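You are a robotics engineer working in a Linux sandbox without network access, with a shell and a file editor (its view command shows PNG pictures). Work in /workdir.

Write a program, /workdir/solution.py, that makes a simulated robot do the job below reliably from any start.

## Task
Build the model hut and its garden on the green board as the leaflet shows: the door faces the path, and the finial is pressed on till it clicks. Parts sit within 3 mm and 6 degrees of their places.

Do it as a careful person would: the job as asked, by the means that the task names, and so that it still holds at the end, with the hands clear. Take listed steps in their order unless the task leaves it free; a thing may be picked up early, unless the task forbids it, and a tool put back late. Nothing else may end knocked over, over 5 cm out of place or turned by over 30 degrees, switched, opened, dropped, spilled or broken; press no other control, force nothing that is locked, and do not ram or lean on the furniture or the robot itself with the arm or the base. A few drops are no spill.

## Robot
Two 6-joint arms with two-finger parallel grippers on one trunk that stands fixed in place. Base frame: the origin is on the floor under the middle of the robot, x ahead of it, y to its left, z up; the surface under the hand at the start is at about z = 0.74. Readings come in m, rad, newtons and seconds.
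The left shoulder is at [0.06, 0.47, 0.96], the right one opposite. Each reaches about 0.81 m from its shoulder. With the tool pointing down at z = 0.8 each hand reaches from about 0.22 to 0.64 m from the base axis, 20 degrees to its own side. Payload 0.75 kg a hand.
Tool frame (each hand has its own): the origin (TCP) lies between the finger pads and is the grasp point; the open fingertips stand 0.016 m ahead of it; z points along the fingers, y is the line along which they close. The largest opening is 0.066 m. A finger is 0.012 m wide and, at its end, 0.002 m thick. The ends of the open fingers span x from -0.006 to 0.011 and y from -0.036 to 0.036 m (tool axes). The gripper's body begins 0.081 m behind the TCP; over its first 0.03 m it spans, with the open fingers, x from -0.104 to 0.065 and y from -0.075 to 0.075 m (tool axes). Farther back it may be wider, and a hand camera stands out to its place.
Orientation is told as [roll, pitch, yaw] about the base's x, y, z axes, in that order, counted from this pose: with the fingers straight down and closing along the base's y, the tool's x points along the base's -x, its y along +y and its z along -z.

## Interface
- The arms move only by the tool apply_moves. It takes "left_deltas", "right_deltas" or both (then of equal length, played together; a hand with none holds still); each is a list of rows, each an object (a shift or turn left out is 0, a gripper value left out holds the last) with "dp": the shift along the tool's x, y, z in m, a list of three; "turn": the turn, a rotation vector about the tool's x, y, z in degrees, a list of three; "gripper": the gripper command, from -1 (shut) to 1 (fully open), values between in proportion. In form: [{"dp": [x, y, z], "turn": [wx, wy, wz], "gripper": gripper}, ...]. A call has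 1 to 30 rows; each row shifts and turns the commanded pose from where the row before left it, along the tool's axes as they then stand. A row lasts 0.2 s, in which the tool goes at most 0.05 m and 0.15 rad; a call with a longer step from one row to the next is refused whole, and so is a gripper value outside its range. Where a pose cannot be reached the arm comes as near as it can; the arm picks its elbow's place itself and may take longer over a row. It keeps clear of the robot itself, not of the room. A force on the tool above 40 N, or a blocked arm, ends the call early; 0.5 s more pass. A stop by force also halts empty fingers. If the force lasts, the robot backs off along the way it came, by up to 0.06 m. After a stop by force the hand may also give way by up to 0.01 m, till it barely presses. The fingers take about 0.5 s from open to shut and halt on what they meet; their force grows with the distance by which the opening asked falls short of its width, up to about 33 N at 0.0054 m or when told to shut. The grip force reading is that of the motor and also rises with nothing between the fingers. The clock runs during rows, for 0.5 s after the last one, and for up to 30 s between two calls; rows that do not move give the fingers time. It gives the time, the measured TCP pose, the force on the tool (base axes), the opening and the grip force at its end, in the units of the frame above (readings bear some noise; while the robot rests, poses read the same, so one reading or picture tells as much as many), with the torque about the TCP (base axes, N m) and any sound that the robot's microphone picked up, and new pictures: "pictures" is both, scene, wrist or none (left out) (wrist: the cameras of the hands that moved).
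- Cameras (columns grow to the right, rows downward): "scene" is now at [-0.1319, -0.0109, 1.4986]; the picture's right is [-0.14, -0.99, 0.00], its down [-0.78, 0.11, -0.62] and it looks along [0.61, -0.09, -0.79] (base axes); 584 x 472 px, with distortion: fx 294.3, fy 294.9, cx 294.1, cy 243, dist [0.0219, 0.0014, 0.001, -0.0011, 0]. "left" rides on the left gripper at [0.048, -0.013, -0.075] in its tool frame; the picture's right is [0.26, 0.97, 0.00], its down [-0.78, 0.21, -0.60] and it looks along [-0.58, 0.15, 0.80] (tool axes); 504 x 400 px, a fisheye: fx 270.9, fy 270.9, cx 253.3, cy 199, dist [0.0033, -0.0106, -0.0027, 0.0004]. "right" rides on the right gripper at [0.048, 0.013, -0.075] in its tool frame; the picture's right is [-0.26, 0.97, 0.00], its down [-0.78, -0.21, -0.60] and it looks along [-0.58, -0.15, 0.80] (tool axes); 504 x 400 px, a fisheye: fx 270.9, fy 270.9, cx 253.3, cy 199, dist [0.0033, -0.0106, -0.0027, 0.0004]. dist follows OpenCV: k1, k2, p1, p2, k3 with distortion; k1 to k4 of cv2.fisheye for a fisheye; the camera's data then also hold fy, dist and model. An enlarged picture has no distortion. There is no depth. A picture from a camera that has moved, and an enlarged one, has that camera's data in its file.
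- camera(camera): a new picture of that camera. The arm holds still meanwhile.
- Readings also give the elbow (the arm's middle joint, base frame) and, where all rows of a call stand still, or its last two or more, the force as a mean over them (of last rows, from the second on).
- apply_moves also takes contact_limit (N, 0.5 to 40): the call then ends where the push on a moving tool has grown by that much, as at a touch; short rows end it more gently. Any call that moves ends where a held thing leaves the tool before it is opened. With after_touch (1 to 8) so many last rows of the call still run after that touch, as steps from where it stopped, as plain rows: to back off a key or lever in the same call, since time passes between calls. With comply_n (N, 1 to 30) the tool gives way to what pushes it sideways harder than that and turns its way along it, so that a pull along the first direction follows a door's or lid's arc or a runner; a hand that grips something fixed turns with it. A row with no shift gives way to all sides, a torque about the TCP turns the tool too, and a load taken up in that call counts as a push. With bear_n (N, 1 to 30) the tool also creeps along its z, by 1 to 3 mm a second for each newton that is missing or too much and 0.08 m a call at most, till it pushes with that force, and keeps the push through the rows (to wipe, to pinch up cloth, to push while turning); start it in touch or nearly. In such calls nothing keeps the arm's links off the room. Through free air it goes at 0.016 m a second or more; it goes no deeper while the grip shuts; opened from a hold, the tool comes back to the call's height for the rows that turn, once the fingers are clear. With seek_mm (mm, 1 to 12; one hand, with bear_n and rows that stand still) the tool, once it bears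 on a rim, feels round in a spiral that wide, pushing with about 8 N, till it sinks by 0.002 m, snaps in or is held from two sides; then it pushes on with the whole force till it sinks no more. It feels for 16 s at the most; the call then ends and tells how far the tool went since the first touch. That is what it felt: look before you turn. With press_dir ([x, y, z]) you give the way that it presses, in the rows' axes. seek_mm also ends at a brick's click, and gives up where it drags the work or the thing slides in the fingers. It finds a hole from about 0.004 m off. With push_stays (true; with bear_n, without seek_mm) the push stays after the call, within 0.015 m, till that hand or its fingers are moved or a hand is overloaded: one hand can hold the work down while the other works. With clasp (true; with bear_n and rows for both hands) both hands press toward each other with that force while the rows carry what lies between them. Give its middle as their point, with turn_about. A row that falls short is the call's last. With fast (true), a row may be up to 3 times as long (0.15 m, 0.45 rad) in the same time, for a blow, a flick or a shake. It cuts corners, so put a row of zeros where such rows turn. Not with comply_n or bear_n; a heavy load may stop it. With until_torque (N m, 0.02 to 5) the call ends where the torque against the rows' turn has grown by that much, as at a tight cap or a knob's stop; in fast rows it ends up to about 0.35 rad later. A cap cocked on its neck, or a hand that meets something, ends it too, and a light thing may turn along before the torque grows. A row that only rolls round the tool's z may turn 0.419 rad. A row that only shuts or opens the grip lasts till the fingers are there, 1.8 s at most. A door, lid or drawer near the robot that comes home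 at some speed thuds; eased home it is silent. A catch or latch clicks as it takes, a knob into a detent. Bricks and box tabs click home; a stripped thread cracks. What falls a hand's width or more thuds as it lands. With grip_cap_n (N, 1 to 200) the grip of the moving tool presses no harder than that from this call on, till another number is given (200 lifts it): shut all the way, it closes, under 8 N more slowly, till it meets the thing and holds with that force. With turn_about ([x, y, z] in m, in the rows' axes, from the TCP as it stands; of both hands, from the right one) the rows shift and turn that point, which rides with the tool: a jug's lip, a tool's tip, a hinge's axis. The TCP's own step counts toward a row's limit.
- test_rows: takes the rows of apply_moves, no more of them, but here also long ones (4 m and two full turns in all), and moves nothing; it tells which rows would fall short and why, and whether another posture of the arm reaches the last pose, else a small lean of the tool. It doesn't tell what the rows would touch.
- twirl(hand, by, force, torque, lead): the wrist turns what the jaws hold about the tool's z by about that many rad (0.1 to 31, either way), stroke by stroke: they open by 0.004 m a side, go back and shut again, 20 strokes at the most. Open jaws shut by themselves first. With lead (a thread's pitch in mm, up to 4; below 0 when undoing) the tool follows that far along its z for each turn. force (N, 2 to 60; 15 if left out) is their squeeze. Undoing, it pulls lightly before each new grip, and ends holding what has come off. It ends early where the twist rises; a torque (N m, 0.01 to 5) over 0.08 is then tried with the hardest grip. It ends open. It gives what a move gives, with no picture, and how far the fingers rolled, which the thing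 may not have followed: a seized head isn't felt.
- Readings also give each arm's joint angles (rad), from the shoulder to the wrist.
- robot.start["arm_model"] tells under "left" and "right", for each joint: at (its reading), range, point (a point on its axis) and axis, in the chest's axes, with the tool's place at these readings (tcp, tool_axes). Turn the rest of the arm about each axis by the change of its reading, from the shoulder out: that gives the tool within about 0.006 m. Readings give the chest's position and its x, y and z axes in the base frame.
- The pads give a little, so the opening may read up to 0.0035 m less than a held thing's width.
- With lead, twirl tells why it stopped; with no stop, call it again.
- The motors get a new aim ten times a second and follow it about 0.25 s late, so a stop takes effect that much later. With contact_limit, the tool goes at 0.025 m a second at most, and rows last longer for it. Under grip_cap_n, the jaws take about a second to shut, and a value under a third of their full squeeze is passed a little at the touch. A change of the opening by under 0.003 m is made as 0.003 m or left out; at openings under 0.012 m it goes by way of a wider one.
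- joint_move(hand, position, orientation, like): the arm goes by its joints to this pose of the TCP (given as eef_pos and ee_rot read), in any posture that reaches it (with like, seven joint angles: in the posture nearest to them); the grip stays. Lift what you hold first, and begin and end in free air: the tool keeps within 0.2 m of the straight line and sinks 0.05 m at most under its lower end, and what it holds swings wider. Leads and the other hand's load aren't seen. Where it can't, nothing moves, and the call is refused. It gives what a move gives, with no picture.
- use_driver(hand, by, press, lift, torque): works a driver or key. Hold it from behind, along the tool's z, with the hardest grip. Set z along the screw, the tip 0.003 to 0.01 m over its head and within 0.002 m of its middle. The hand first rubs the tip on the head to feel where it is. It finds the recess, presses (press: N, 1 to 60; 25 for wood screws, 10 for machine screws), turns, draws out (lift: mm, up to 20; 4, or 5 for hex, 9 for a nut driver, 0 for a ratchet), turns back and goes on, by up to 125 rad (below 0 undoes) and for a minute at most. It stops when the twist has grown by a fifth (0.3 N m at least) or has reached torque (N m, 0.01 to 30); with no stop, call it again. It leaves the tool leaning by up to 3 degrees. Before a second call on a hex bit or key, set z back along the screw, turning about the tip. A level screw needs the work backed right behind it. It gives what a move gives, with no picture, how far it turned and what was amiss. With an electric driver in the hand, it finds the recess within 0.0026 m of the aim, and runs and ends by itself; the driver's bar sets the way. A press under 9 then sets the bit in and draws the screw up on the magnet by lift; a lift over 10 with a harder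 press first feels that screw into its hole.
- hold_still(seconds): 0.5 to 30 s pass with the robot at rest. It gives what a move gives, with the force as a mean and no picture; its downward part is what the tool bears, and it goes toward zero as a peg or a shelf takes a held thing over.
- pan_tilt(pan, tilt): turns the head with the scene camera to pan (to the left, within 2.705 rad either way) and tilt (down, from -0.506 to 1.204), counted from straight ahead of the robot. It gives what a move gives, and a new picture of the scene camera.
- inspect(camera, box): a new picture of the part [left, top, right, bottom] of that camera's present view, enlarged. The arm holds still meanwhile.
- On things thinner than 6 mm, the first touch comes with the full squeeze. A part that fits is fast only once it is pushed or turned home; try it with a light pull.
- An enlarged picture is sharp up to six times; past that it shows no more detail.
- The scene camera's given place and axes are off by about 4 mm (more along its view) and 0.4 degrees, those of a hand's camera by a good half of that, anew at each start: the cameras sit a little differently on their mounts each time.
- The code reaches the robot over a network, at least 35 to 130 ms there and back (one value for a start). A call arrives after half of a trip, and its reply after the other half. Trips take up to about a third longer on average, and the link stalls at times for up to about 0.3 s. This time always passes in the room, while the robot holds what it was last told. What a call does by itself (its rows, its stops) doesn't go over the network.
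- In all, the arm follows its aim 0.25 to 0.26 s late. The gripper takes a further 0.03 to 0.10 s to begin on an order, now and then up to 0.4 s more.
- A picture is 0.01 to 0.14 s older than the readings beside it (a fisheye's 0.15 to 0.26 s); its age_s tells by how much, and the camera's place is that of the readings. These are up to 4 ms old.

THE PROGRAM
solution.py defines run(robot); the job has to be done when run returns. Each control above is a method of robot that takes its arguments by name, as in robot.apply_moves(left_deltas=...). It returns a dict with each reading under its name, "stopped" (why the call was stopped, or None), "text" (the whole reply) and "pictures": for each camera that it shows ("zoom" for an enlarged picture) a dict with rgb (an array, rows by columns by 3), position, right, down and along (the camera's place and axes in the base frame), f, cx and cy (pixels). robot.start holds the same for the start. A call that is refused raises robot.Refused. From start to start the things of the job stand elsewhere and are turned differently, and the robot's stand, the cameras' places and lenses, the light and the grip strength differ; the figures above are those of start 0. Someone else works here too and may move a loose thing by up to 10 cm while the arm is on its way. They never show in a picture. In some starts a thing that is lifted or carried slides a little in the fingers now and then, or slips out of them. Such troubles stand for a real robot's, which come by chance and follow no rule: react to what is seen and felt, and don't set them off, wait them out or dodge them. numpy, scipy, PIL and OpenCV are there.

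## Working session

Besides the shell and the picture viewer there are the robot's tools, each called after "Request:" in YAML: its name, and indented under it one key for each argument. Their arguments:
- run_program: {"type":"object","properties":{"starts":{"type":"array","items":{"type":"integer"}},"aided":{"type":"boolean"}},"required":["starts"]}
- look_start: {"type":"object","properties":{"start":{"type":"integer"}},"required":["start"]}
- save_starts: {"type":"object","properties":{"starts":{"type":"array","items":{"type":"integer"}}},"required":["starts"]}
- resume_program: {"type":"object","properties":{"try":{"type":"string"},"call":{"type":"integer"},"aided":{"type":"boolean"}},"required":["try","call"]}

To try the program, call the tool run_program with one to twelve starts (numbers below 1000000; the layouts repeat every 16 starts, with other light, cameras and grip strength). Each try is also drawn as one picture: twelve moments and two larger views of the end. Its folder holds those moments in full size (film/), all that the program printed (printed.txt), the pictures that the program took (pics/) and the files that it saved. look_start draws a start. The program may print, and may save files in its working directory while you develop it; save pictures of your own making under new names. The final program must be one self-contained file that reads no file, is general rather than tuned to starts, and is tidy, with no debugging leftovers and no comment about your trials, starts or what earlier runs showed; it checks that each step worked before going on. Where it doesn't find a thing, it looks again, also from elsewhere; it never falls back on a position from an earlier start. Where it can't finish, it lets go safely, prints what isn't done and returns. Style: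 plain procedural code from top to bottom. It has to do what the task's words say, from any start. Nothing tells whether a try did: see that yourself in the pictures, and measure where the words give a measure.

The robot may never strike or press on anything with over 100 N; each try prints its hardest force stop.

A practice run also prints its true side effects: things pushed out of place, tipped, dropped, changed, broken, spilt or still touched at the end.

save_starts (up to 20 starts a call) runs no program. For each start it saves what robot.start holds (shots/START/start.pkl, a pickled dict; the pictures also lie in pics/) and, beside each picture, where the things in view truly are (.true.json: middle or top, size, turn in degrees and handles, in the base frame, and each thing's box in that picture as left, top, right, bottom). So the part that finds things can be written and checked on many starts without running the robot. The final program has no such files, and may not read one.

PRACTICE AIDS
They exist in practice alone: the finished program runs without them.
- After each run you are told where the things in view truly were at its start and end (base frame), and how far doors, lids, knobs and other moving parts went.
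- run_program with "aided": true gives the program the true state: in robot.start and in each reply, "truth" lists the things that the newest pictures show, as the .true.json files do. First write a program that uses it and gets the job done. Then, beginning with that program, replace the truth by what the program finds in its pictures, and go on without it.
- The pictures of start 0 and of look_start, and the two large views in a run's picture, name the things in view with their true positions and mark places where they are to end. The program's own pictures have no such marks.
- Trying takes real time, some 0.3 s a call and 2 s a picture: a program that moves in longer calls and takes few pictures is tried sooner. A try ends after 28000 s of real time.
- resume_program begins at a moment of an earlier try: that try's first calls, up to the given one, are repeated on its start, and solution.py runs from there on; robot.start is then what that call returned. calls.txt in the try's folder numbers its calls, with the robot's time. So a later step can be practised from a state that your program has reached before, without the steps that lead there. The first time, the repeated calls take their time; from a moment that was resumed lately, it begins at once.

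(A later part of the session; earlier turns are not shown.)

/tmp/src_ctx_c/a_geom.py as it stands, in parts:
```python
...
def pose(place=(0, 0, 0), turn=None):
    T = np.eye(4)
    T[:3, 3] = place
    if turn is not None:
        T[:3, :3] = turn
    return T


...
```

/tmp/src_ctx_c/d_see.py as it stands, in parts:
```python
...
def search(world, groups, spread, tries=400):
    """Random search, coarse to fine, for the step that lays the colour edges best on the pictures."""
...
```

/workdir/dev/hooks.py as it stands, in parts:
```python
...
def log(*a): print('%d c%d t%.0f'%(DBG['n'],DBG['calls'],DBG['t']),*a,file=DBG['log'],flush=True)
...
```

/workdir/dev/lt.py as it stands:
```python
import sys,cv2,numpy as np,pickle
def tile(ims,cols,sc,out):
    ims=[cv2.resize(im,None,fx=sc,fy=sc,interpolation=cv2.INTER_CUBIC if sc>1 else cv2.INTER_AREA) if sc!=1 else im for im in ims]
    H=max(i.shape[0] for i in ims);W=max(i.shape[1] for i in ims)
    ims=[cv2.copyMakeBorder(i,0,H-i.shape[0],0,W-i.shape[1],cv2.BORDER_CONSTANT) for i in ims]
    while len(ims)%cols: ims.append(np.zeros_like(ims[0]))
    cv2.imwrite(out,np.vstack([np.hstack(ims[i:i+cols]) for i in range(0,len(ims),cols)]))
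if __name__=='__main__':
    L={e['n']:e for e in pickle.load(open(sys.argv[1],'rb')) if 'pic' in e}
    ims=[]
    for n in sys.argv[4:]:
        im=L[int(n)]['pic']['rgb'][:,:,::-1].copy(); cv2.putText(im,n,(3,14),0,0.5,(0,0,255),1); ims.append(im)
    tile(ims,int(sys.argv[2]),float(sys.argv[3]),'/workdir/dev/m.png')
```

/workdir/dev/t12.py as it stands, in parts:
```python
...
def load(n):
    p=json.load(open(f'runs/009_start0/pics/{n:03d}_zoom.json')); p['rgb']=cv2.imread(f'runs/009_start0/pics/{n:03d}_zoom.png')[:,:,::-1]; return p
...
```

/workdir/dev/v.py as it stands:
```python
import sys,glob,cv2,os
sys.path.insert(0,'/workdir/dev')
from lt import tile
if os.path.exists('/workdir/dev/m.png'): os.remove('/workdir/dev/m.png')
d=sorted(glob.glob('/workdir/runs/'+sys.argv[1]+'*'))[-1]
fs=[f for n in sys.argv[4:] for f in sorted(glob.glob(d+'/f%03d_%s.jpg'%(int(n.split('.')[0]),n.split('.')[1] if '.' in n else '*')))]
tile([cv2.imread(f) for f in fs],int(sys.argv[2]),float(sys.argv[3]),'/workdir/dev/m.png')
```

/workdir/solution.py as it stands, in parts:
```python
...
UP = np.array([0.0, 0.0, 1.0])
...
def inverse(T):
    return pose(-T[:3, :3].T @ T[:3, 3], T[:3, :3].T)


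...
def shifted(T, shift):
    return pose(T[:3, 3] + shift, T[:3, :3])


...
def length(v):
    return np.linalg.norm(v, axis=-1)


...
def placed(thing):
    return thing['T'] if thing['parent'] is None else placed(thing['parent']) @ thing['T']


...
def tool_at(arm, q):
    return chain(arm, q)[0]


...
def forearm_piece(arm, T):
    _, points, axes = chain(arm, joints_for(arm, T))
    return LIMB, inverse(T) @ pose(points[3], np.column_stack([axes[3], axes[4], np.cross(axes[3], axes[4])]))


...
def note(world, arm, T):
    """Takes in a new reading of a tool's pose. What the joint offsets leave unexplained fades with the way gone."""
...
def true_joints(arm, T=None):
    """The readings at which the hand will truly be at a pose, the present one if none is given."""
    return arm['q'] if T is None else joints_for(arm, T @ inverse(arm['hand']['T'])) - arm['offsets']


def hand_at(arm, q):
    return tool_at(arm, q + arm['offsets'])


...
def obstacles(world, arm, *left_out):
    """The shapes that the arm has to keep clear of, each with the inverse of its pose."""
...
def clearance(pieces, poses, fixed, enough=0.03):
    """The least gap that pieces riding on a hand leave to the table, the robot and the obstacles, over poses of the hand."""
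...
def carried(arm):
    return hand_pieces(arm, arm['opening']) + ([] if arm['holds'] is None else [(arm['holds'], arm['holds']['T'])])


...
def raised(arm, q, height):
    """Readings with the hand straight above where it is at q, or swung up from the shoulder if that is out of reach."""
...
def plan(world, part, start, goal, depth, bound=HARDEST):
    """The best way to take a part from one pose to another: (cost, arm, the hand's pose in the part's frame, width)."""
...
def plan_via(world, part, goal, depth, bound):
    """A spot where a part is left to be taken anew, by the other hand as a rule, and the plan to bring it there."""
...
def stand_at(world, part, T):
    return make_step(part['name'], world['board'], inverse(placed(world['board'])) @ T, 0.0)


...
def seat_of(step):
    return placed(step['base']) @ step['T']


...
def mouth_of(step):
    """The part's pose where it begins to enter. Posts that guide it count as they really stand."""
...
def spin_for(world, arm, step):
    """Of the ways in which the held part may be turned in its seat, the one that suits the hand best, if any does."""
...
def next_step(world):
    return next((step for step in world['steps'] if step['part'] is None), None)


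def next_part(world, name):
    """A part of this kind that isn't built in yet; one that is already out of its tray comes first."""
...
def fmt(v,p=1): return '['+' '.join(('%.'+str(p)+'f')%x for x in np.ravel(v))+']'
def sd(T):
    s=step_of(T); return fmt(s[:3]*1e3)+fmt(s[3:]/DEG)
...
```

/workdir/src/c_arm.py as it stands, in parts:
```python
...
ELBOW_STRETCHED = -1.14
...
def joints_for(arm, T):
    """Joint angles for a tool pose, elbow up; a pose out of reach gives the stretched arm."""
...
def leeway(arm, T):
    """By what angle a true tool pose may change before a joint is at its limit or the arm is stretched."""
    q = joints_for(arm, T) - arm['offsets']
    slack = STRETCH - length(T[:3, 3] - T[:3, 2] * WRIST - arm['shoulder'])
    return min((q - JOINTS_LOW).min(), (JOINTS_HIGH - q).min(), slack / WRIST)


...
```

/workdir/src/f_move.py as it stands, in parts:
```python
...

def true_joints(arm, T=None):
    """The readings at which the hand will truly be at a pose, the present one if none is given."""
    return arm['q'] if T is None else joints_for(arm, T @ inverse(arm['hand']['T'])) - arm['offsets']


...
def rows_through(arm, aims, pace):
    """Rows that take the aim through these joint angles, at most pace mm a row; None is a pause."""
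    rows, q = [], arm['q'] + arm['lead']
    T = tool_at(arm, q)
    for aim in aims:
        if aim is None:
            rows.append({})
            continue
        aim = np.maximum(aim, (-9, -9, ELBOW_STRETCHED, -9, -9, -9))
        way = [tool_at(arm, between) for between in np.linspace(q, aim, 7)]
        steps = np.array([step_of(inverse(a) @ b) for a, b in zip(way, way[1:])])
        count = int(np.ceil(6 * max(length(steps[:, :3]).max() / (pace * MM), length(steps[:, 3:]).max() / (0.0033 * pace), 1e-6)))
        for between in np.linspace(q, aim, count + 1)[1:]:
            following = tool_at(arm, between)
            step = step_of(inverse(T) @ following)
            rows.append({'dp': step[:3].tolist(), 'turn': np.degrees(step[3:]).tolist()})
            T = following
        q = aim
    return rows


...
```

```bash
cd /workdir; grep -n "^1343 " -A16 runs/026_start95/texts.txt | cut -c1-200; cat dev/p1.py | head -30
cat > dev/t20.py <<'E'
import sys,os,pickle
os.chdir('/tmp')
exec(open('/workdir/solution.py').read())
w=pickle.load(open('/workdir/runs/026_start95/w1326.pkl','rb'))
step=next_step(w); part=next_part(w,step['name'])
cost,arm,grip,width=plan(w,part,placed(part),seat_of(step),step['depth']); print(cost)
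spot,first=plan_via(w,part,seat_of(step),step['depth'],cost-0.5)
print(sd(spot),first[0]); cost,arm,grip,width=first
T=shifted(placed(part)@grip,UP*0.024)
q=true_joints(arm,T); note(w,arm,tool_at(arm,q)); arm['opening']=24.5
part['parent'],part['T']=arm['hand'],inverse(grip); arm['holds']=part
st=stand_at(w,part,spot); spin=spin_for(w,arm,st)
goal=shifted(mouth_of(st),UP*0.028)@spin@inverse(part['T'])
start,end=arm['q'],true_joints(arm,goal); print(start,end)
pieces,fixed=carried(arm),obstacles(w,arm)
for rise in (0.0, 0.02, 0.04, 0.07, 0.1, 0.14, 0.19, 0.25):
    path=[start,end]
    if rise>0:
        top=max(hand_at(arm,q)[2,3] for q in path)+rise-0.02
        path=[start,raised(arm,start,top),raised(arm,end,top),end]
    way = np.concatenate([np.linspace(a, b, 2 + int(length((b - a) * (0.6, 0.6, 0.4, 0.2, 0.2, 0.1)) / 0.012)) for a, b in zip(path, path[1:])])
    poses=[hand_at(arm,q) for q in way]
    gaps = np.array([clearance(pieces + [forearm_piece(arm, T)], [T], fixed) for T in poses])
    due = [gaps[k] - 0.002 + 0.3 * length(np.array(poses)[:, :3, 3] - poses[k][:3, 3]) for k in (0, -1)]
    spare = (gaps - np.minimum(np.min(due, 0), 0.018))
    print(rise,'%.1f'%(spare.min()*1e3),fmt(poses[spare.argmin()][:3,3]*1e3,0),fmt(gaps*1e3,0))
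E
OMP_NUM_THREADS=1 python3 dev/t20.py
```

```text
17969:1343 apply_moves t: 2090.8
17970-left_eef_pos: [0.3701, 0.46, 0.8041]
17971-left_ee_rot: [0.003, -0.061, 1.11]
17972-left_force: [3.5, -1.4, -8.4]
17973-left_mean force: [3.14, -0.75, -7.86]
17974-left_moment: [0.1, 0.13, -0.06]
17975-left_gripper_width: 0.0245
17976-left_grasp_force: 26.4
17977-left_joint angles: [0.07, 0.215, 0.0, 2.267, -0.096, 0.642, 1.255]
17978-left_elbow: [0.1821, 0.462, 1.24]
17979-right_eef_pos: [0.28, -0.5533, 1.0783]
17980-right_ee_rot: [-0.002, 0.047, -0.043]
17981-right_force: [0.3, -0.7, 0.3]
17982-right_mean force: [0.68, -0.33, -0.23]
17983-right_moment: [-0.01, 0.0, 0.02]
17984-right_gripper_width: 0.066
17985-right_grasp_force: 0.0
exec(open('/workdir/dev/dv.py').read())
import json
def truth_world(n):
    st=pickle.load(open(f'/workdir/shots/{n}/start.pkl','rb')); tr=json.load(open(f'/workdir/shots/{n}/pics/000_scene.true.json'))
    tr=tr['things'] if isinstance(tr,dict) else tr
    w=make_world(Fake(st,[])); w['head']['T']=pose((-0.13,0,1.5))
    g=lambda k:[t for t in tr if k in t['name']]
    P=lambda t,z:pose((t['centre'][0],t['centre'][1],z),rot_z(t['yaw']*DEG))
    w['board']['T']=P(g('board')[0],0.74)
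    for k,at in (('door wall',(55,-5)),('plain wall',(55,60)),('barrel',(-55,-125))):
        if g(k): w['trays'][0]['T']=P(g(k)[0],0.74)@pose((-at[0]*MM,-at[1]*MM,0)); break
    w['trays'][1]['T']=P(g('medium')[0],0.74)@pose((0.06,0.075,0)); miss=[]
    w['leaflet']['T']=pose((w['board']['T'][0,3]+0.2,w['board']['T'][1,3],0.74),rot_z(-np.pi/2))
    for t in w['things']: t['found']=True
    for p in miss: p['found']=False
    return w
if __name__=='__main__':
  for n in map(int,sys.argv[1:]):
    w=truth_world(n); out=[]; t=time.time(); free=list(w['parts'])
    w['steps']=make_steps(w); B=w['berth']=placed(w['board']); T=easier_pose(w)
    if T is not None:
        arm,G=plan_slide(w,web_grips(),T); w['board']['T']=T
        out.append('DRAG %s %.0f %s %.0fs'%(fmt((T-B)[:2,3]*1e3,0),(heading(T)-heading(B))/DEG,arm and arm['name'],time.time()-t))
    for st in w['steps']:
        part=[p for p in free if p['name']==st['name']][0]; free=without(free,part)
        d=lambda c,arm,G,width:'XX' if arm is None else '%s%d%s(%.1f)'%(arm['name'][0],round(np.arcsin(G[2,0])/DEG),'e' if width==52 else '',c)
        if part['found']:
            p=plan(w,part,placed(part),seat_of(st),st['depth']); txt=d(*p)
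            if p[0]>2.5:
                spot,first=plan_via(w,part,seat_of(st),st['depth'],p[0]-0.5)
20.0
[359.5 -18.0 740.0][0.0 0.0 0.0] 0.2796818590811132
[-0.07  0.2   0.72  0.1   0.61 -1.27] [-1.05  0.94 -0.67  0.04  1.26 -1.33]
0.0 -32.8 [449 132 810] [27 28 26 22 18 15 14 15 15 15 15 16 16 16 16 16 17 17 17 17 17 18 18 18 18 18 18 18 18 19 19 15 12 7 5 2 -3 -3 -5 -8 -8 -8 -10 -10 -9 -8 -10 -10 -9 -10 -13 -13 -14 -14 -15 -15 -14 -14 -14 -13 -8 -4 -9 -9 -9 -9 -7 -3 -1 5 6 7 7 9 9 11 18 23 27]
0.02 -32.9 [449 132 811] [27 27 27 28 26 22 18 15 15 15 15 15 16 16 16 16 17 17 17 17 17 18 18 18 18 18 18 18 19 19 19 19 19 15 12 7 5 2 -2 -3 -5 -8 -7 -8 -10 -10 -9 -8 -10 -9 -9 -10 -13 -14 -14 -15 -15 -15 -15 -15 -14 -13 -8 -3 -9 -9 -9 -9 -7 -3 -1 5 6 7 7 9 9 11 18 23 27 27 27]
0.04 -30.1 [453 143 834] [27 27 27 30 30 30 30 30 30 30 30 30 30 30 30 30 30 30 30 30 30 30 30 30 30 30 30 30 30 30 30 30 30 30 30 30 18 17 15 14 13 11 10 8 6 4 -0 -2 -6 -11 -10 -11 -11 -11 -10 -6 -7 -10 -12 -12 -11 -11 -11 -10 -7 -5 -10 -10 -9 -9 -9 -4 -0 4 9 10 10 9 10 12 15 18 22 28 30 30 27 27]
0.07 -27.8 [448 127 867] [27 27 29 30 30 30 30 30 30 30 30 30 30 30 30 30 30 30 30 30 30 30 30 30 30 30 30 30 30 30 30 30 30 30 30 30 30 30 30 30 30 30 30 30 30 26 25 16 12 7 7 2 -2 -7 -10 -5 -7 -8 -8 -8 -8 -9 -9 -9 -10 -10 -10 -7 -5 -3 -10 -9 -8 -6 -3 -0 4 5 11 16 21 22 28 30 30 30 30 30 30 30 30 30 30 28 27]
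0.1 -28.5 [439 103 899] [27 28 29 30 30 30 30 30 30 30 30 30 30 30 30 30 30 30 30 30 30 30 30 30 30 30 30 30 30 30 30 30 30 30 30 30 30 30 30 30 30 30 30 30 30 30 30 30 30 30 30 30 30 30 25 15 9 7 6 3 -2 -4 -5 -10 -10 -10 -3 -3 -3 -4 -5 -4 -3 -3 -11 -9 -9 -7 -2 2 6 6 7 10 20 28 30 30 30 30 30 30 30 30 30 30 30 30 30 30 30 30 27 27]
0.14 -15.5 [452 135 946] [27 28 30 30 30 30 30 30 30 30 30 30 30 30 30 30 30 30 30 30 30 30 30 30 30 30 30 30 30 30 30 30 30 30 30 30 30 30 30 30 30 30 30 30 30 30 30 30 30 30 30 30 30 30 30 30 30 30 30 30 30 30 30 30 30 30 28 17 13 11 10 11 10 7 5 3 3 3 4 6 9 11 13 15 19 19 20 21 21 22 23 30 30 30 30 30 30 30 30 30 30 30 30 30 30 30 30 30 30 30 30 30 30 30 27 27]
0.19 7.2 [360 -20 811] [27 29 30 30 30 30 30 30 30 30 30 30 30 30 30 30 30 30 30 30 30 30 30 30 30 30 30 30 30 30 30 30 30 30 30 30 30 30 30 30 30 30 30 30 30 30 30 30 30 30 30 30 30 30 30 30 30 30 30 30 30 30 30 30 30 30 30 30 30 30 30 30 30 30 30 30 30 30 30 30 30 30 30 30 30 30 30 30 30 30 30 30 30 30 30 30 30 30 30 30 30 30 30 30 30 30 30 30 30 30 30 30 30 30 30 30 30 30 30 30 30 30 30 30 30 30 30 30 30 30 30 30 30 30 30 30 30 30 30 30 30 30 30 30 30 30 28 25 27]
0.25 7.2 [361 -21 814] [27 30 29 30 30 30 30 30 30 30 30 30 30 30 30 30 30 30 30 30 30 30 30 30 30 30 30 30 30 30 30 30 30 30 30 30 30 30 30 30 30 30 30 30 30 30 30 30 30 30 30 30 30 30 30 30 30 30 30 30 30 30 30 30 30 30 30 30 30 30 30 30 30 30 30 30 30 30 30 30 30 30 30 30 30 30 30 30 30 30 30 30 30 30 30 30 30 30 30 30 30 30 30 30 30 30 30 30 30 30 30 30 30 30 30 30 30 30 30 30 30 30 30 30 30 30 30 30 30 30 30 30 30 30 30 30 30 30 30 30 30 30 30 30 30 30 30 30 25 27]
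```

```bash
cd /workdir; cat >> dev/t20.py <<'E'
    if rise==0.19:
        for q in path: print(fmt(q,2),fmt(hand_at(arm,q)[:3,3]*1e3,0),leeway(arm,hand_at(arm,q)))
        for T in poses[::6]: print(fmt(T[:3,3]*1e3,0),fmt(T[:3,2],2),end=';')
        print(len(rows_through(arm,[path[1],None,path[2],None,path[3]],40.)))
for t in w['things']: print(t['name'],t['found'],fmt(placed(t)[:3,3]*1e3,0),end='; ')
E
OMP_NUM_THREADS=1 python3 dev/t20.py | grep -v "^0\.[0-9]* " | cut -c1-1500; grep -n "^1347 " -A20 runs/026_start95/texts.txt | cut -c1-200; ls runs/026_start95/film runs/026_start95/pics | head -30
```

```text
20.0
[359.5 -18.0 740.0][0.0 0.0 0.0] 0.2796818590811132
[-0.07  0.2   0.72  0.1   0.61 -1.27] [-1.05  0.94 -0.67  0.04  1.26 -1.33]
[-0.07 0.20 0.72 0.10 0.61 -1.27] [370 463 805] 0.3591275460172889
[-0.07 -0.15 0.46 0.04 1.21 -1.16] [370 463 975] 0.8395489779153897
[-1.05 1.01 -1.37 0.04 1.89 -1.26] [359 -18 975] -0.019285469788267087
[-1.05 0.94 -0.67 0.04 1.26 -1.33] [359 -18 805] 0.16688215347453744
[370 463 805] [0.05 0.09 -0.99];[380 464 848] [0.05 0.10 -0.99];[382 464 894] [0.05 0.10 -0.99];[377 464 943] [0.05 0.10 -0.99];[374 460 977] [0.05 0.09 -0.99];[397 438 986] [0.05 0.09 -0.99];[419 413 995] [0.06 0.09 -0.99];[437 386 1002] [0.06 0.09 -0.99];[453 356 1007] [0.07 0.08 -0.99];[465 325 1011] [0.07 0.08 -0.99];[474 292 1014] [0.08 0.08 -0.99];[479 259 1016] [0.08 0.07 -0.99];[481 225 1016] [0.08 0.07 -0.99];[479 191 1015] [0.09 0.07 -0.99];[473 157 1012] [0.09 0.06 -0.99];[463 124 1009] [0.09 0.06 -0.99];[450 92 1004] [0.10 0.05 -0.99];[433 62 999] [0.10 0.05 -0.99];[413 34 992] [0.10 0.04 -0.99];[390 8 985] [0.10 0.03 -0.99];[364 -15 976] [0.10 0.03 -0.99];[363 -25 950] [0.10 0.03 -0.99];[367 -30 911] [0.11 0.03 -0.99];[367 -30 871] [0.11 0.03 -0.99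];[363 -25 831] [0.10 0.03 -0.99];26
board True [455 108 740]; leaflet True [750 147 740]; rack True [496 411 740]; tray True [508 -200 740]; post True [382 116 750]; post True [398 190 750]; post True [456 99 750]; post True [472 173 750]; window wall True [464 136 760]; plain wall True [435 182 760]; window wall True [390 153 760]; door wall True [419 107 760]; fence True [348 49 750]; fence True [462 24 750]; fence True [527 10 750]; barrel True [370 464 768]; finial True [427 144 895]; trunk True [554 139 750]; large roof True [428 145 823]; medium roof True [428 145 851]; small roof True [428 144 871]; wide crown True [554 140 805]; small crown True [554 139 829]; 
17995:1347 apply_moves t: 2099.8
17996-left_eef_pos: [0.3496, -0.0197, 0.7983]
17997-left_ee_rot: [-0.002, -0.042, 0.257]
17998-left_force: [11.3, -19.9, -4.9]
17999-left_mean force: [11.39, -20.43, -4.64]
18000-left_moment: [0.26, 0.17, -0.06]
18001-left_gripper_width: 0.0245
18002-left_grasp_force: 26.1
18003-left_joint angles: [1.051, 0.955, 0.0, 0.909, -0.042, 1.265, 1.318]
18004-left_elbow: [0.199, 0.2281, 1.085]
18005-right_eef_pos: [0.2799, -0.5533, 1.0784]
18006-right_ee_rot: [-0.002, 0.047, -0.043]
18007-right_force: [-0.1, -0.7, 0.6]
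18008-right_mean force: [0.19, -0.26, 0.05]
18009-right_moment: [-0.04, 0.02, 0.01]
18010-right_gripper_width: 0.066
18011-right_grasp_force: 0.2
18012-right_joint angles: [-0.349, -0.379, 0.0, 1.892, -0.016, 1.674, -0.307]
18013-right_elbow: [0.0081, -0.4509, 1.2611]
18014-left joints allow a turn about the tool's z of: [4.363, -1.745]
18015-chest position: [-0.0001, 0.0001, 0.96]
runs/026_start95/film:
00_0s.png
01_62s.png
02_132s.png
03_221s.png
04_404s.png
05_630s.png
06_972s.png
07_1261s.png
08_1554s.png
09_1817s.png
10_2238s.png
11_2638s.png

runs/026_start95/pics:
000_left.json
000_left.png
000_right.json
000_right.png
000_scene.json
000_scene.png
004_scene.json
004_scene.png
005_zoom.json
005_zoom.png
006_zoom.json
006_zoom.png
007_zoom.json
007_zoom.png
008_zoom.json
```

```bash
cd /workdir; python3 - <<'E'
import re
p='src/f_move.py'; s=open(p).read()
s=s.replace('''def true_joints(arm, T=None):
    """The readings at which the hand will truly be at a pose, the present one if none is given."""
    return arm['q'] if T is None else joints_for(arm, T @ inverse(arm['hand']['T'])) - arm['offsets']
''','''def within_stretch(q):
    """Joint angles with the elbow no straighter than it goes. The wrist stays on its line from the shoulder."""
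    return q + max(ELBOW_STRETCHED - q[2], 0.0) * np.array([0, -0.5, 1, 0, -0.5, 0])


def true_joints(arm, T):
    """The readings at which the hand will truly be at a pose."""
    return within_stretch(joints_for(arm, T @ inverse(arm['hand']['T'])) - arm['offsets'])
''')
s=s.replace("aim = np.maximum(aim, (-9, -9, ELBOW_STRETCHED, -9, -9, -9))","aim = within_stretch(aim)")
open(p,'w').write(s)
E
grep -n "true_joints(arm)" src/*.py; grep -n "DUMP fence" runs/026_start73/log.txt; tail -1 runs/026_start73/log.txt; awk '/DUMP fence/{c++} c>=2 && c<=2' runs/026_start73/log.txt | cut -c1-230 | tail -80
```

```text
782:172 c1000 t1455 DUMP fence
814:179 c1043 t1522 DUMP fence
887:189 c1127 t1653 DUMP fence
922:196 c1174 t1727 DUMP fence
960:203 c1225 t1803 DUMP fence
228 c1378 t2048 END po[0.1 -0.0 0.2] po[0.1 -0.0 0.1] po[0.0 -0.0 0.0] po[0.0 0.0 0.0] do[0.0 -0.0 0.0] wi[0.0 -0.0 0.0] wi[0.1 0.2 0.2] pl[0.0 0.0 0.0] la[0.9 0.2 0.1] me[0.9 0.1 0.1] sm[0.9 -0.1 0.2] fi[0.9 -0.3 0.2] tr[0.0 -0.0 0.2] wi[0.3 -0.0 0.5] sm[0.3 -0.1 0.2] fe[0.1 -0.0 0.4] fe[0.1 -0.1 0.1] fe[0.1 0.2 0.2] ba[0.1 -0.2 0.2]
179 c1043 t1522 DUMP fence
179 c1043 t1522 > grasp right fence tilt -24
180 c1050 t1540 fit ['r', 'r', 's'] True 0.5s fence 0.99/190 [0.2 -0.7 -0.1][-0.1 -0.0 0.1] |
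180 c1050 t1540 > line_up [-3.0 -4.1 32.6][-1.6 -0.2 0.1]
180 c1052 t1545 < line_up True [0.2 -1.3 12.4][0.0 0.2 0.2]
181 c1055 t1545 fit ['r', 'r', 's'] True 0.4s fence 0.98/191 [0.0 0.0 -0.0][-0.1 -0.0 0.0] |
181 c1056 t1548   cr [1.0 1.0 -5.0] ()  left [-2.2 -1.2 -0.1] sl [-1.1 1.0 -1.0 0.8 0.9 0.5] F [-10 -16 3] w21.9
181 c1057 t1550   cr [-2.2 -1.2 -5.0] ()  left [-1.2 0.6 -0.5] sl [0.3 0.4 1.0 1.4 -1.0 0.3] F [4 6 1] w21.9
181 c1058 t1551   cr [-1.2 0.6 -3.8] ()  left [0.2 -1.1 -0.9] sl [0.5 1.0 0.1 1.4 -1.0 -0.1] F [-2 -5 4] w21.9
181 c1059 t1553   cr [0.2 -1.1 -0.9] ()  left [0.4 -0.9 -0.5] sl [0.0 0.6 1.1 1.0 -0.3 -0.3] F [3 5 2] w21.9
181 c1060 t1554   cr [0.4 -0.9 -0.5] ()  left [-0.0 0.1 -0.7] sl [-0.8 0.8 -0.7 0.1 0.9 0.4] F [-7 -12 2] w21.9
181 c1061 t1556 < grasp True w5.0 [0.1 0.0 0.7][0.0 0.4 -0.0]
181 c1061 t1556 > lift 
181 c1062 t1558   cr [0.0 0.0 5.0] ()  left [-1.2 -1.7 -1.3] sl [-0.1 0.9 -0.9 -1.9 1.0 0.0] F [-8 -14 2] w5.0
182 c1066 t1560 fit ['r', 'r', 's'] True 0.4s fence 0.96/108 [1.7 0.1 -0.8][-0.1 -0.2 -0.1] |
182 c1066 t1560 < lift True 
182 c1066 t1560 > place fence
183 c1071 t1572 fit ['r', 'r', 's'] True 0.7s fence 0.98/96 [0.8 -0.4 -0.2][0.0 -0.1 0.1] board 0.83/447 [-0.1 0.0 0.0][-0.0 -0.0 0.1] |
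183 c1071 t1572 > line_up [1.1 1.4 27.7][0.4 0.4 -0.3]
183 c1072 t1576 < line_up True [-0.3 0.7 10.8][0.4 -0.4 -0.0]
184 c1075 t1576 fit ['r', 'r', 's'] True 0.6s fence 0.97/103 [-0.2 -0.1 -0.1][-0.0 0.1 0.0] board 0.86/396 [-0.0 0.0 0.0][0.0 -0.0 -0.0] |
184 c1075 t1576 > sink [0.8 0.3 11.0][0.4 -0.4 0.0]
184 c1076 t1578   cr [-0.8 -0.3 -3.0] ()  left [0.6 -0.3 0.2] sl [0.8 1.0 1.3 -1.0 -1.0 -0.9] F [1 1 5] w5.0
184 c1077 t1580   cr [0.6 -0.3 -3.0] ()  left [0.7 -0.5 0.5] sl [0.0 1.1 1.2 -1.2 -1.0 -1.1] F [-0 1 5] w5.0
184 c1078 t1582   cr [0.7 -0.5 -1.0] ()  left [-0.0 -0.2 -0.6] sl [-0.2 1.0 0.8 -1.2 -0.9 -1.1] F [-1 0 4] w5.0
184 c1079 t1584   cr [-0.0 -0.2 -2.0] ()  left [-0.8 0.1 -0.3] sl [-0.1 1.0 0.7 -1.0 -0.9 -0.6] F [-1 -0 5] w5.0
184 c1080 t1585   cr [-0.8 0.1 -1.0] ()  left [-0.3 0.6 0.2] sl [0.7 1.0 0.2 -1.2 -0.5 -1.1] F [-1 -2 4] w5.0
184 c1081 t1587   cr [-0.3 0.6 -3.0] (0.0,)  left [-1.0 -0.1 -2.1] sl [0.1 1.8 1.2 -0.1 -1.3 -0.5] F [-1 -2 9] w5.0
184 c1082 t1588   cr [-1.0 -0.1 -3.0] (0.0,)  left [-1.7 -1.4 -2.9] sl [-0.8 1.8 -1.1 1.5 0.5 1.3] F [-5 -10 7] w5.0
184 c1083 t1590   cr [-1.7 -1.4 -1.5] (1.0,)  left [-1.6 -1.2 -1.4] sl [1.2 0.7 2.8 0.5 -1.0 -0.4] F [4 7 3] w5.0
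184 c1084 t1592   cr [-1.6 -1.2 -1.5] (2.5,)  left [-1.4 -1.1 -1.5] sl [1.3 0.3 2.1 2.5 -0.2 1.1] F [4 5 0] w5.0
184 c1085 t1593   cr [-0.7 -1.1 -1.5] (2.5,)  left [-0.3 -0.6 -1.7] sl [0.7 -0.2 2.1 2.3 0.4 1.0] F [5 8 -3] w5.0
184 c1086 t1595   cr [-1.3 -0.0 -1.5] (2.5,)  left [-1.2 -0.1 -1.0] sl [0.6 1.8 2.9 0.2 -1.2 -0.2] F [2 4 9] w5.0
184 c1087 t1597   cr [-1.1 -1.4 -1.5] (4.0,)  left [-0.5 -1.3 -0.9] sl [0.8 0.4 2.4 3.1 -0.3 1.9] F [4 6 1] w5.0
184 c1087 t1597 < sink 0.0089 [0.2 0.7 -1.1][0.1 -0.6 0.4]
184 c1088 t1598   cr [-0.2 -0.7 6.0] ()  left [1.6 -1.2 2.3] sl [-0.5 -0.6 -1.3 1.1 0.9 0.7] F [-1 -1 -6] w5.0
184 c1089 t1600   cr [1.6 -1.2 6.0] ()  left [-0.5 0.6 0.8] sl [-0.8 -1.1 -1.2 1.1 0.9 0.7] F [0 1 -9] w5.0
184 c1090 t1602   cr [-0.5 0.6 3.2] ()  left [-0.2 1.1 -0.5] sl [0.4 -1.0 -1.1 1.2 0.7 0.9] F [1 1 -8] w5.0
184 c1090 t1602 > line_up [0.4 -0.4 11.5][-1.1 0.4 -0.1]
184 c1091 t1604 < line_up True [-0.8 -0.5 10.3][0.1 0.2 0.3]
185 c1094 t1604 fit ['r', 'r', 's'] True 0.8s fence 0.99/110 [-0.6 -0.0 0.4][-0.1 1.3 0.1] board 0.87/404 [-0.0 -0.0 0.0][0.0 -0.0 -0.0] |
185 c1094 t1604 > sink [-0.0 -0.6 11.3][-0.1 -1.1 0.4]
185 c1095 t1607   cr [0.0 0.6 -3.0] ()  left [0.9 1.1 1.2] sl [0.3 1.0 0.8 -1.0 -1.0 -1.0] F [-0 0 5] w5.0
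185 c1096 t1609   cr [0.9 1.1 -3.0] ()  left [-0.1 -0.7 -0.5] sl [-0.7 1.1 -1.3 0.1 1.0 -0.0] F [-4 -8 3] w5.0
185 c1097 t1610   cr [-0.1 -0.7 -2.0] ()  left [-0.4 -0.6 -0.2] sl [0.5 1.0 -1.2 -0.8 0.4 -0.9] F [-4 -7 3] w5.0
185 c1098 t1612   cr [-0.4 -0.6 -2.0] ()  left [-0.3 -0.1 0.5] sl [0.8 1.1 -1.0 -1.0 -0.8 -1.2] F [-3 -7 4] w5.0
185 c1099 t1614   cr [-0.3 -0.1 -3.0] (0.0,)  left [-0.9 -0.7 -2.3] sl [-0.6 1.9 -0.6 -0.5 -0.8 -0.5] F [-5 -8 9] w5.0
185 c1100 t1615   cr [-0.9 -0.7 -1.5] (1.0,)  left [-0.9 -0.7 -1.6] sl [0.1 0.0 1.3 0.7 -0.2 0.3] F [3 5 -1] w5.0
185 c1101 t1617   cr [-0.9 -0.7 -1.5] (2.5,)  left [-0.7 -0.6 -1.0] sl [0.5 0.7 2.6 0.6 -1.2 -0.5] F [3 7 3] w5.0
185 c1102 t1618   cr [0.0 -0.6 -1.5] (2.5,)  left [-0.1 -0.8 -1.5] sl [-0.6 1.8 -0.7 1.6 0.1 0.5] F [-5 -8 7] w5.0
185 c1103 t1620   cr [-1.1 -0.2 -1.5] (2.5,)  left [-0.5 -0.1 -0.7] sl [0.2 1.8 2.2 0.3 -1.3 -0.3] F [0 1 9] w5.0
185 c1104 t1622   cr [-0.1 -0.7 -3.0] (0.0,)  left [-0.2 -0.8 -3.1] sl [-0.6 1.6 -1.6 1.4 0.5 0.8] F [-6 -11 6] w5.0
185 c1105 t1623   cr [-0.2 -0.8 -1.5] (1.0,)  left [-0.3 -0.8 -1.4] sl [-0.5 2.1 -0.2 -0.6 -0.8 -1.0] F [-5 -7 10] w5.0
185 c1106 t1625   cr [-0.3 -0.8 -1.5] (2.5,)  left [-0.5 -1.0 -1.4] sl [-0.6 2.1 -0.2 -0.4 -0.7 -0.6] F [-5 -7 10] w5.0
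185 c1107 t1627   cr [0.2 -1.0 -1.5] (2.5,)  left [0.7 -1.2 0.1] sl [-1.8 1.8 2.0 -0.5 -1.6 -1.0] F [-2 2 10] w5.0
185 c1108 t1628   cr [0.0 -1.2 -3.0] (0.0,)  left [0.0 -1.2 -3.0] sl [-1.8 1.4 0.7 1.7 -0.1 0.7] F [-2 -2 6] w5.0
185 c1109 t1630   cr [0.0 -1.2 -1.5] (1.0,)  left [-0.1 -1.2 -1.5] sl [-1.9 1.8 0.3 1.2 -0.7 0.3] F [-4 -4 8] w5.0
185 c1110 t1632   cr [-0.1 -1.2 -1.5] (2.5,)  left [0.2 -0.8 -1.6] sl [-1.5 0.1 1.2 1.7 0.2 1.2] F [1 4 -1] w5.0
185 c1111 t1633   cr [0.9 -0.8 -1.5] (2.5,)  left [0.9 -0.7 -1.6] sl [-1.6 0.2 0.2 1.3 0.3 0.8] F [-0 1 -1] w5.0
185 c1112 t1635   cr [-0.2 -0.1 -1.5] (2.5,)  left [-0.4 -0.2 -1.2] sl [-1.1 0.9 2.4 -0.2 -1.3 -1.0] F [2 6 4] w5.0
185 c1113 t1636   cr [-0.3 -1.4 -1.5] (4.0,)  left [0.7 -1.3 -0.2] sl [-1.2 1.3 2.7 -0.1 -1.2 -0.8] F [1 5 7] w5.0
185 c1114 t1638   cr [0.7 -0.5 -3.6] (0.0,)  left [0.4 -1.2 -3.4] sl [-3.6 2.3 -1.4 0.1 0.2 -0.2] F [-9 -11 10] w5.0
185 c1115 t1640   cr [0.5 -1.0 -1.5] (1.0,)  left [0.3 -0.9 -1.4] sl [-3.3 1.8 1.7 -0.6 -1.6 -1.1] F [-3 1 10] w5.0
185 c1116 t1641   cr [0.3 -0.9 -1.5] (2.5,)  left [0.3 -0.9 -1.6] sl [-2.5 1.6 -1.1 1.6 0.6 1.1] F [-6 -8 6] w5.0
185 c1117 t1643   cr [1.0 -0.9 -1.5] (2.5,)  left [0.7 -0.8 -1.4] sl [-2.7 2.2 0.5 -0.9 -1.2 -1.0] F [-5 -4 11] w5.0
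185 c1118 t1645   cr [-0.2 -0.2 -1.5] (2.5,)  left [-0.3 -0.3 -1.4] sl [-1.2 2.0 1.5 -0.3 -1.3 -0.8] F [-2 -1 10] w5.0
185 c1119 t1646   cr [-0.3 -1.5 -1.5] (4.0,)  left [0.0 -1.0 -1.5] sl [-0.9 0.5 2.4 0.4 -1.1 -0.7] F [2 7 2] w5.0
185 c1119 t1646 < sink 0.0050 [-0.4 0.7 -5.0][-0.7 -1.2 0.7]
186 c1122 t1646 fit ['r', 'r', 's'] True 0.6s fence 0.79/45 [0.0 -0.1 0.8][-0.0 0.1 -0.0] |
187 c1127 t1653 fit ['r', 'r', 's'] True 0.6s fence 0.68/99 [0.1 -0.2 0.2][0.8 0.0 0.2] board 0.83/602 [-0.1 0.1 0.0][0.0 0.0 0.1] | leaflet=0.16/25
188 c1127 t1653 fit ['r', 'r', 's'] True 0.7s fence 0.74/97 [-0.4 0.0 -0.1][1.1 -0.4 0.0] board 0.86/585 [-0.1 0.1 0.0][0.0 0.0 0.1] | leaflet=0.16/25
189 c1127 t1653 fit ['r', 'r', 's'] True 0.8s fence 0.73/96 [-2.3 1.3 0.1][2.7 0.9 -0.2] board 0.86/569 [-0.1 0.1 0.0][0.0 0.0 0.1] | leaflet=0.12/25
189 c1127 t1653 < place True [0.5 -0.1 1.1]
```

```bash
cd /workdir; tail -22 runs/026_start73/log.txt | cut -c1-250; python3 dev/v.py 026_start73 3 1.0 186 187 228| tail -1; ls runs/026_start73/*.png
```

```text
224 c1358 t2022 > sink [-1.9 -0.2 8.6][-0.1 0.5 0.0]
224 c1359 t2024   cr [1.9 0.2 -3.0] ()  left [-0.7 -0.1 -0.8] sl [-0.5 1.0 -1.0 -1.5 1.0 -0.6] F [-14 -6 2] w24.5
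224 c1360 t2026   cr [-0.7 -0.1 -2.0] ()  left [-1.2 -0.5 0.1] sl [0.5 1.0 -1.0 -0.8 -0.1 -0.4] F [-13 -7 3] w24.5
224 c1361 t2028   cr [-1.2 -0.5 -1.0] ()  left [-0.7 -0.4 -1.1] sl [0.8 0.1 0.1 -1.1 0.8 -0.3] F [1 0 -2] w24.5
224 c1362 t2029   cr [-0.7 -0.4 -2.0] ()  left [1.0 0.6 1.0] sl [0.8 0.1 1.1 0.3 -0.9 -0.2] F [8 4 -0] w24.5
224 c1363 t2031   cr [1.0 0.6 -3.0] (0.0,)  left [-0.8 0.1 -1.3] sl [0.0 0.9 1.1 1.5 -0.9 0.7] F [2 0 4] w24.5
224 c1364 t2033   cr [-0.8 0.1 -3.0] (0.0,)  left [-0.2 0.2 0.8] sl [0.6 1.0 0.1 0.8 -0.8 0.5] F [-5 -3 4] w24.5
224 c1365 t2034   cr [-0.1 0.1 -4.2] (0.0,)  left [-0.1 0.5 0.8] sl [1.3 1.1 -0.6 1.3 -0.6 0.6] F [-10 -6 4] w24.5
224 c1365 t2034 < sink 0.0009 [0.1 -0.6 -9.1][-0.4 0.4 0.1]
225 c1368 t2034 fit ['r', 'r', 's'] True 0.7s barrel 0.92/67 [-0.0 -0.2 -0.1][0.0 0.1 0.0] |
225 c1369 t2037   cr [0.9 -0.4 -0.0] ()  left [-0.4 0.0 1.6] sl [0.7 0.9 2.0 1.4 -0.9 0.4] F [7 3 4] w24.5
226 c1374 t2042 fit ['r', 'r', 's'] True 0.7s barrel 0.98/108 [-0.4 0.0 0.4][-0.1 -0.5 -0.0] board 0.90/814 [0.0 0.1 0.0][-0.0 -0.0 -0.0] |
226 c1374 t2042 < place True [0.4 0.4 0.5]
226 c1374 t2042 > push_back [423.4 -109.2 740.0][-0.1 -0.0 -15.0]
226 c1374 t2042 < push_back None [423.4 -109.2 740.0][-0.1 -0.0 -15.0]
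226 c1374 t2042 > review 
226 c1375 t2048 > seek board[423 -109 740]
227 c1376 t2048 fit ['s'] True 0.3s board 0.93/419 [-0.1 -0.1 0.0][0.0 0.0 0.0] |
227 c1376 t2048 < seek True board[423.2 -109.2 740.0][-0.1 -0.0 -15.0]
228 c1378 t2048 fit ['s', 's'] True 0.5s  |
228 c1378 t2048 < review None []
228 c1378 t2048 END po[0.1 -0.0 0.2] po[0.1 -0.0 0.1] po[0.0 -0.0 0.0] po[0.0 0.0 0.0] do[0.0 -0.0 0.0] wi[0.0 -0.0 0.0] wi[0.1 0.2 0.2] pl[0.0 0.0 0.0] la[0.9 0.2 0.1] me[0.9 0.1 0.1] sm[0.9 -0.1 0.2] fi[0.9 -0.3 0.2] tr[0.0 -0.0 0.2] wi[0.3 -0.0 0.
runs/026_start73/film.png
```

View /workdir/dev/m.png

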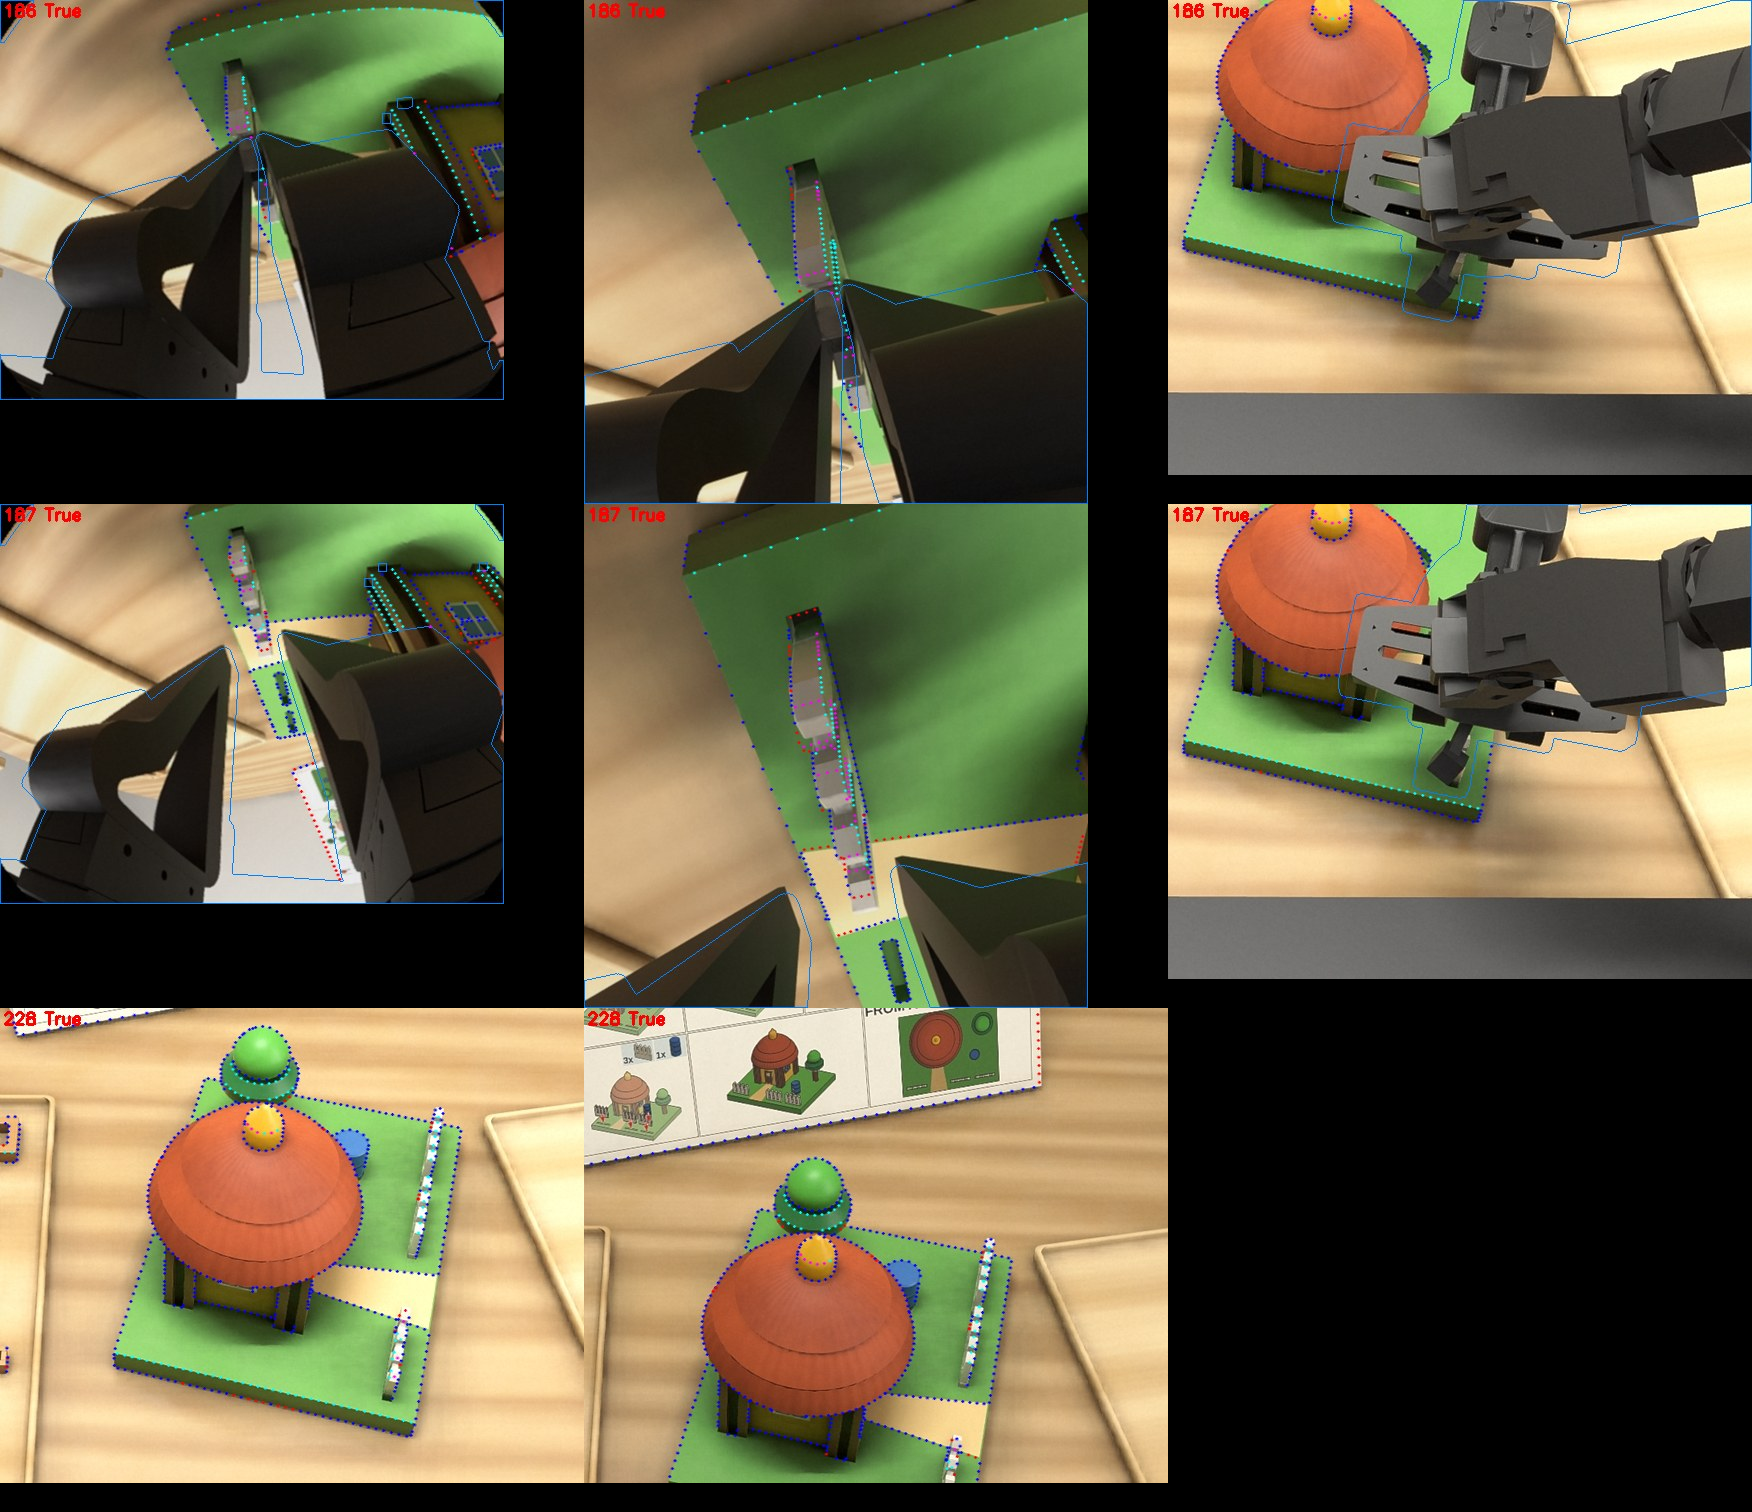

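```bash
cd /workdir; cat > dev/a12.py <<'E'
import glob,re,sys,collections
import numpy as np
D=collections.defaultdict(list)
for d in sorted(glob.glob('runs/02[2-9]_*')+glob.glob('runs/03*_*')):
    try: L=open(d+'/log.txt').read().split('\n')
    except: continue
    cur=None
    for l in L:
        m=re.search(r'> grasp (\w+) (.*) tilt (\S+)',l)
        if m: tilt=m.group(3)
        m=re.search(r'< grasp True w(\S+)',l)
        if m: w=float(m.group(1))
        m=re.search(r'> place (.*)',l)
        if m: cur=m.group(1).strip(); lefts=[]; n=0; sh=0
        if cur and ' cr ' in l: n+=1
        m=re.search(r'< sink (\S+)',l)
        if m and cur: lefts.append(round(float(m.group(1))*1e3,1))
        m=re.search(r'fit .* True \S+ [a-z ]+ (\d\.\d\d)/',l)
        if m: sh=float(m.group(1))
        if '< place' in l and cur:
            k=cur+(' w%d'%(52 if w>30 else 6) if 'fence' in cur else '')
            if 'via' not in cur: D[k].append((d[5:],tilt,lefts,n,sh))
            cur=None
for k,v in D.items():
    last=np.array([x[2][-1] for x in v if x[2]]); sh=np.array([x[4] for x in v])
    print(k,len(v),'retry',sum(len(x[2])>1 for x in v),'left pct',np.percentile(last,[10,50,90,100]).round(1),'share',np.percentile(sh,[0,10,50]).round(2))
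    print('    ',[(x[0],x[1],x[2]) for x in v if len(x[2])>1 or (x[2] and x[2][-1]>np.median(last)+1.5)])
E
python3 dev/a12.py
```

```text
post 105 retry 3 left pct [0.5 1.6 2.4 3.1] share [0.   0.88 0.95]
     [('022_start51', '6', [8.6, 1.9]), ('022_start55', '54', [9.4, 1.7]), ('024_start74', '6', [8.5, 1.3])]
door wall 26 retry 2 left pct [2.  3.4 4.2 4.4] share [0.67 0.72 0.8 ]
     [('024_start79', '-12', [2.5, 2.2]), ('026_start73', '-42', [66.7, 3.8])]
window wall 53 retry 3 left pct [ 1.8  3.2  4.7 12.9] share [0.64 0.77 0.84]
     [('022_start48', '-12', [6.3]), ('022_start51', '-6', [5.4]), ('024_start79', '-12', [12.6, 13.6, 13.9, 13.5, 15.0, 12.1, 12.9]), ('024_start79', '-12', [13.9, 17.7, 5.2]), ('026_start65', '-18', [4.9]), ('026_start77', '-12', [64.8, 2.8])]
plain wall 26 retry 0 left pct [1.6 3.1 4.2 4.7] share [0.77 0.8  0.84]
     [('022_start57', '-18', [4.7])]
large roof 27 retry 0 left pct [0.6 1.6 2.3 4.5] share [0.   0.8  0.85]
     [('022_start59', '-18', [4.5])]
medium roof 26 retry 0 left pct [0.4 2.  2.8 3.1] share [0.75 0.78 0.82]
     []
small roof 27 retry 0 left pct [0.6 2.  2.5 2.6] share [0.   0.83 0.89]
     []
finial 27 retry 0 left pct [1.  1.6 2.8 3.3] share [0.65 0.69 0.75]
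     [('026_start73', '-24', [3.3])]
trunk 29 retry 0 left pct [1.2 1.7 2.2 2.6] share [0.   0.93 0.98]
     []
wide crown 27 retry 0 left pct [1.3 2.4 3.6 4.2] share [0.   0.7  0.77]
     [('022_start53', '-0', [4.0]), ('024_start74', '-42', [4.2]), ('026_start76', '-42', [4.0])]
small crown 28 retry 2 left pct [0.8 2.  3.4 3.7] share [0.   0.6  0.81]
     [('022_start49', '-48', [15.8, 1.0]), ('022_start60', '-48', [16.0, 0.4]), ('024_start74', '-30', [3.7])]
fence w52 39 retry 4 left pct [0.8 1.6 2.5 3.6] share [0.88 0.9  0.95]
     [('022_start55', '-18', [3.4]), ('024_start71', '-18', [10.8, 2.4]), ('026_start65', '-24', [8.7, 1.2]), ('026_start76', '18', [9.2, 0.7]), ('026_start77', '-18', [8.8, 1.8]), ('026_start95', '-24', [3.6])]
fence w6 39 retry 5 left pct [0.7 1.6 2.6 5. ] share [0.73 0.86 0.93]
     [('022_start49', '-24', [11.6, 2.1]), ('022_start52', '-24', [8.9, 1.2]), ('024_start72', '-24', [9.1, 1.3]), ('024_start74', '-18', [3.3]), ('026_start68', '-24', [3.5]), ('026_start73', '-24', [8.9, 5.0]), ('026_start76', '-24', [8.3, 1.2])]
barrel 25 retry 0 left pct [0.4 1.4 2.1 2.6] share [0.9  0.9  0.95]
     []
```

```bash
cd /workdir; python3 dev/v.py 026_start73 3 1.1 181.1 182.1 183.1 184.1 185.1 182.2 183.2 184.2 185.2| tail -1
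```

```text
(no output)
```

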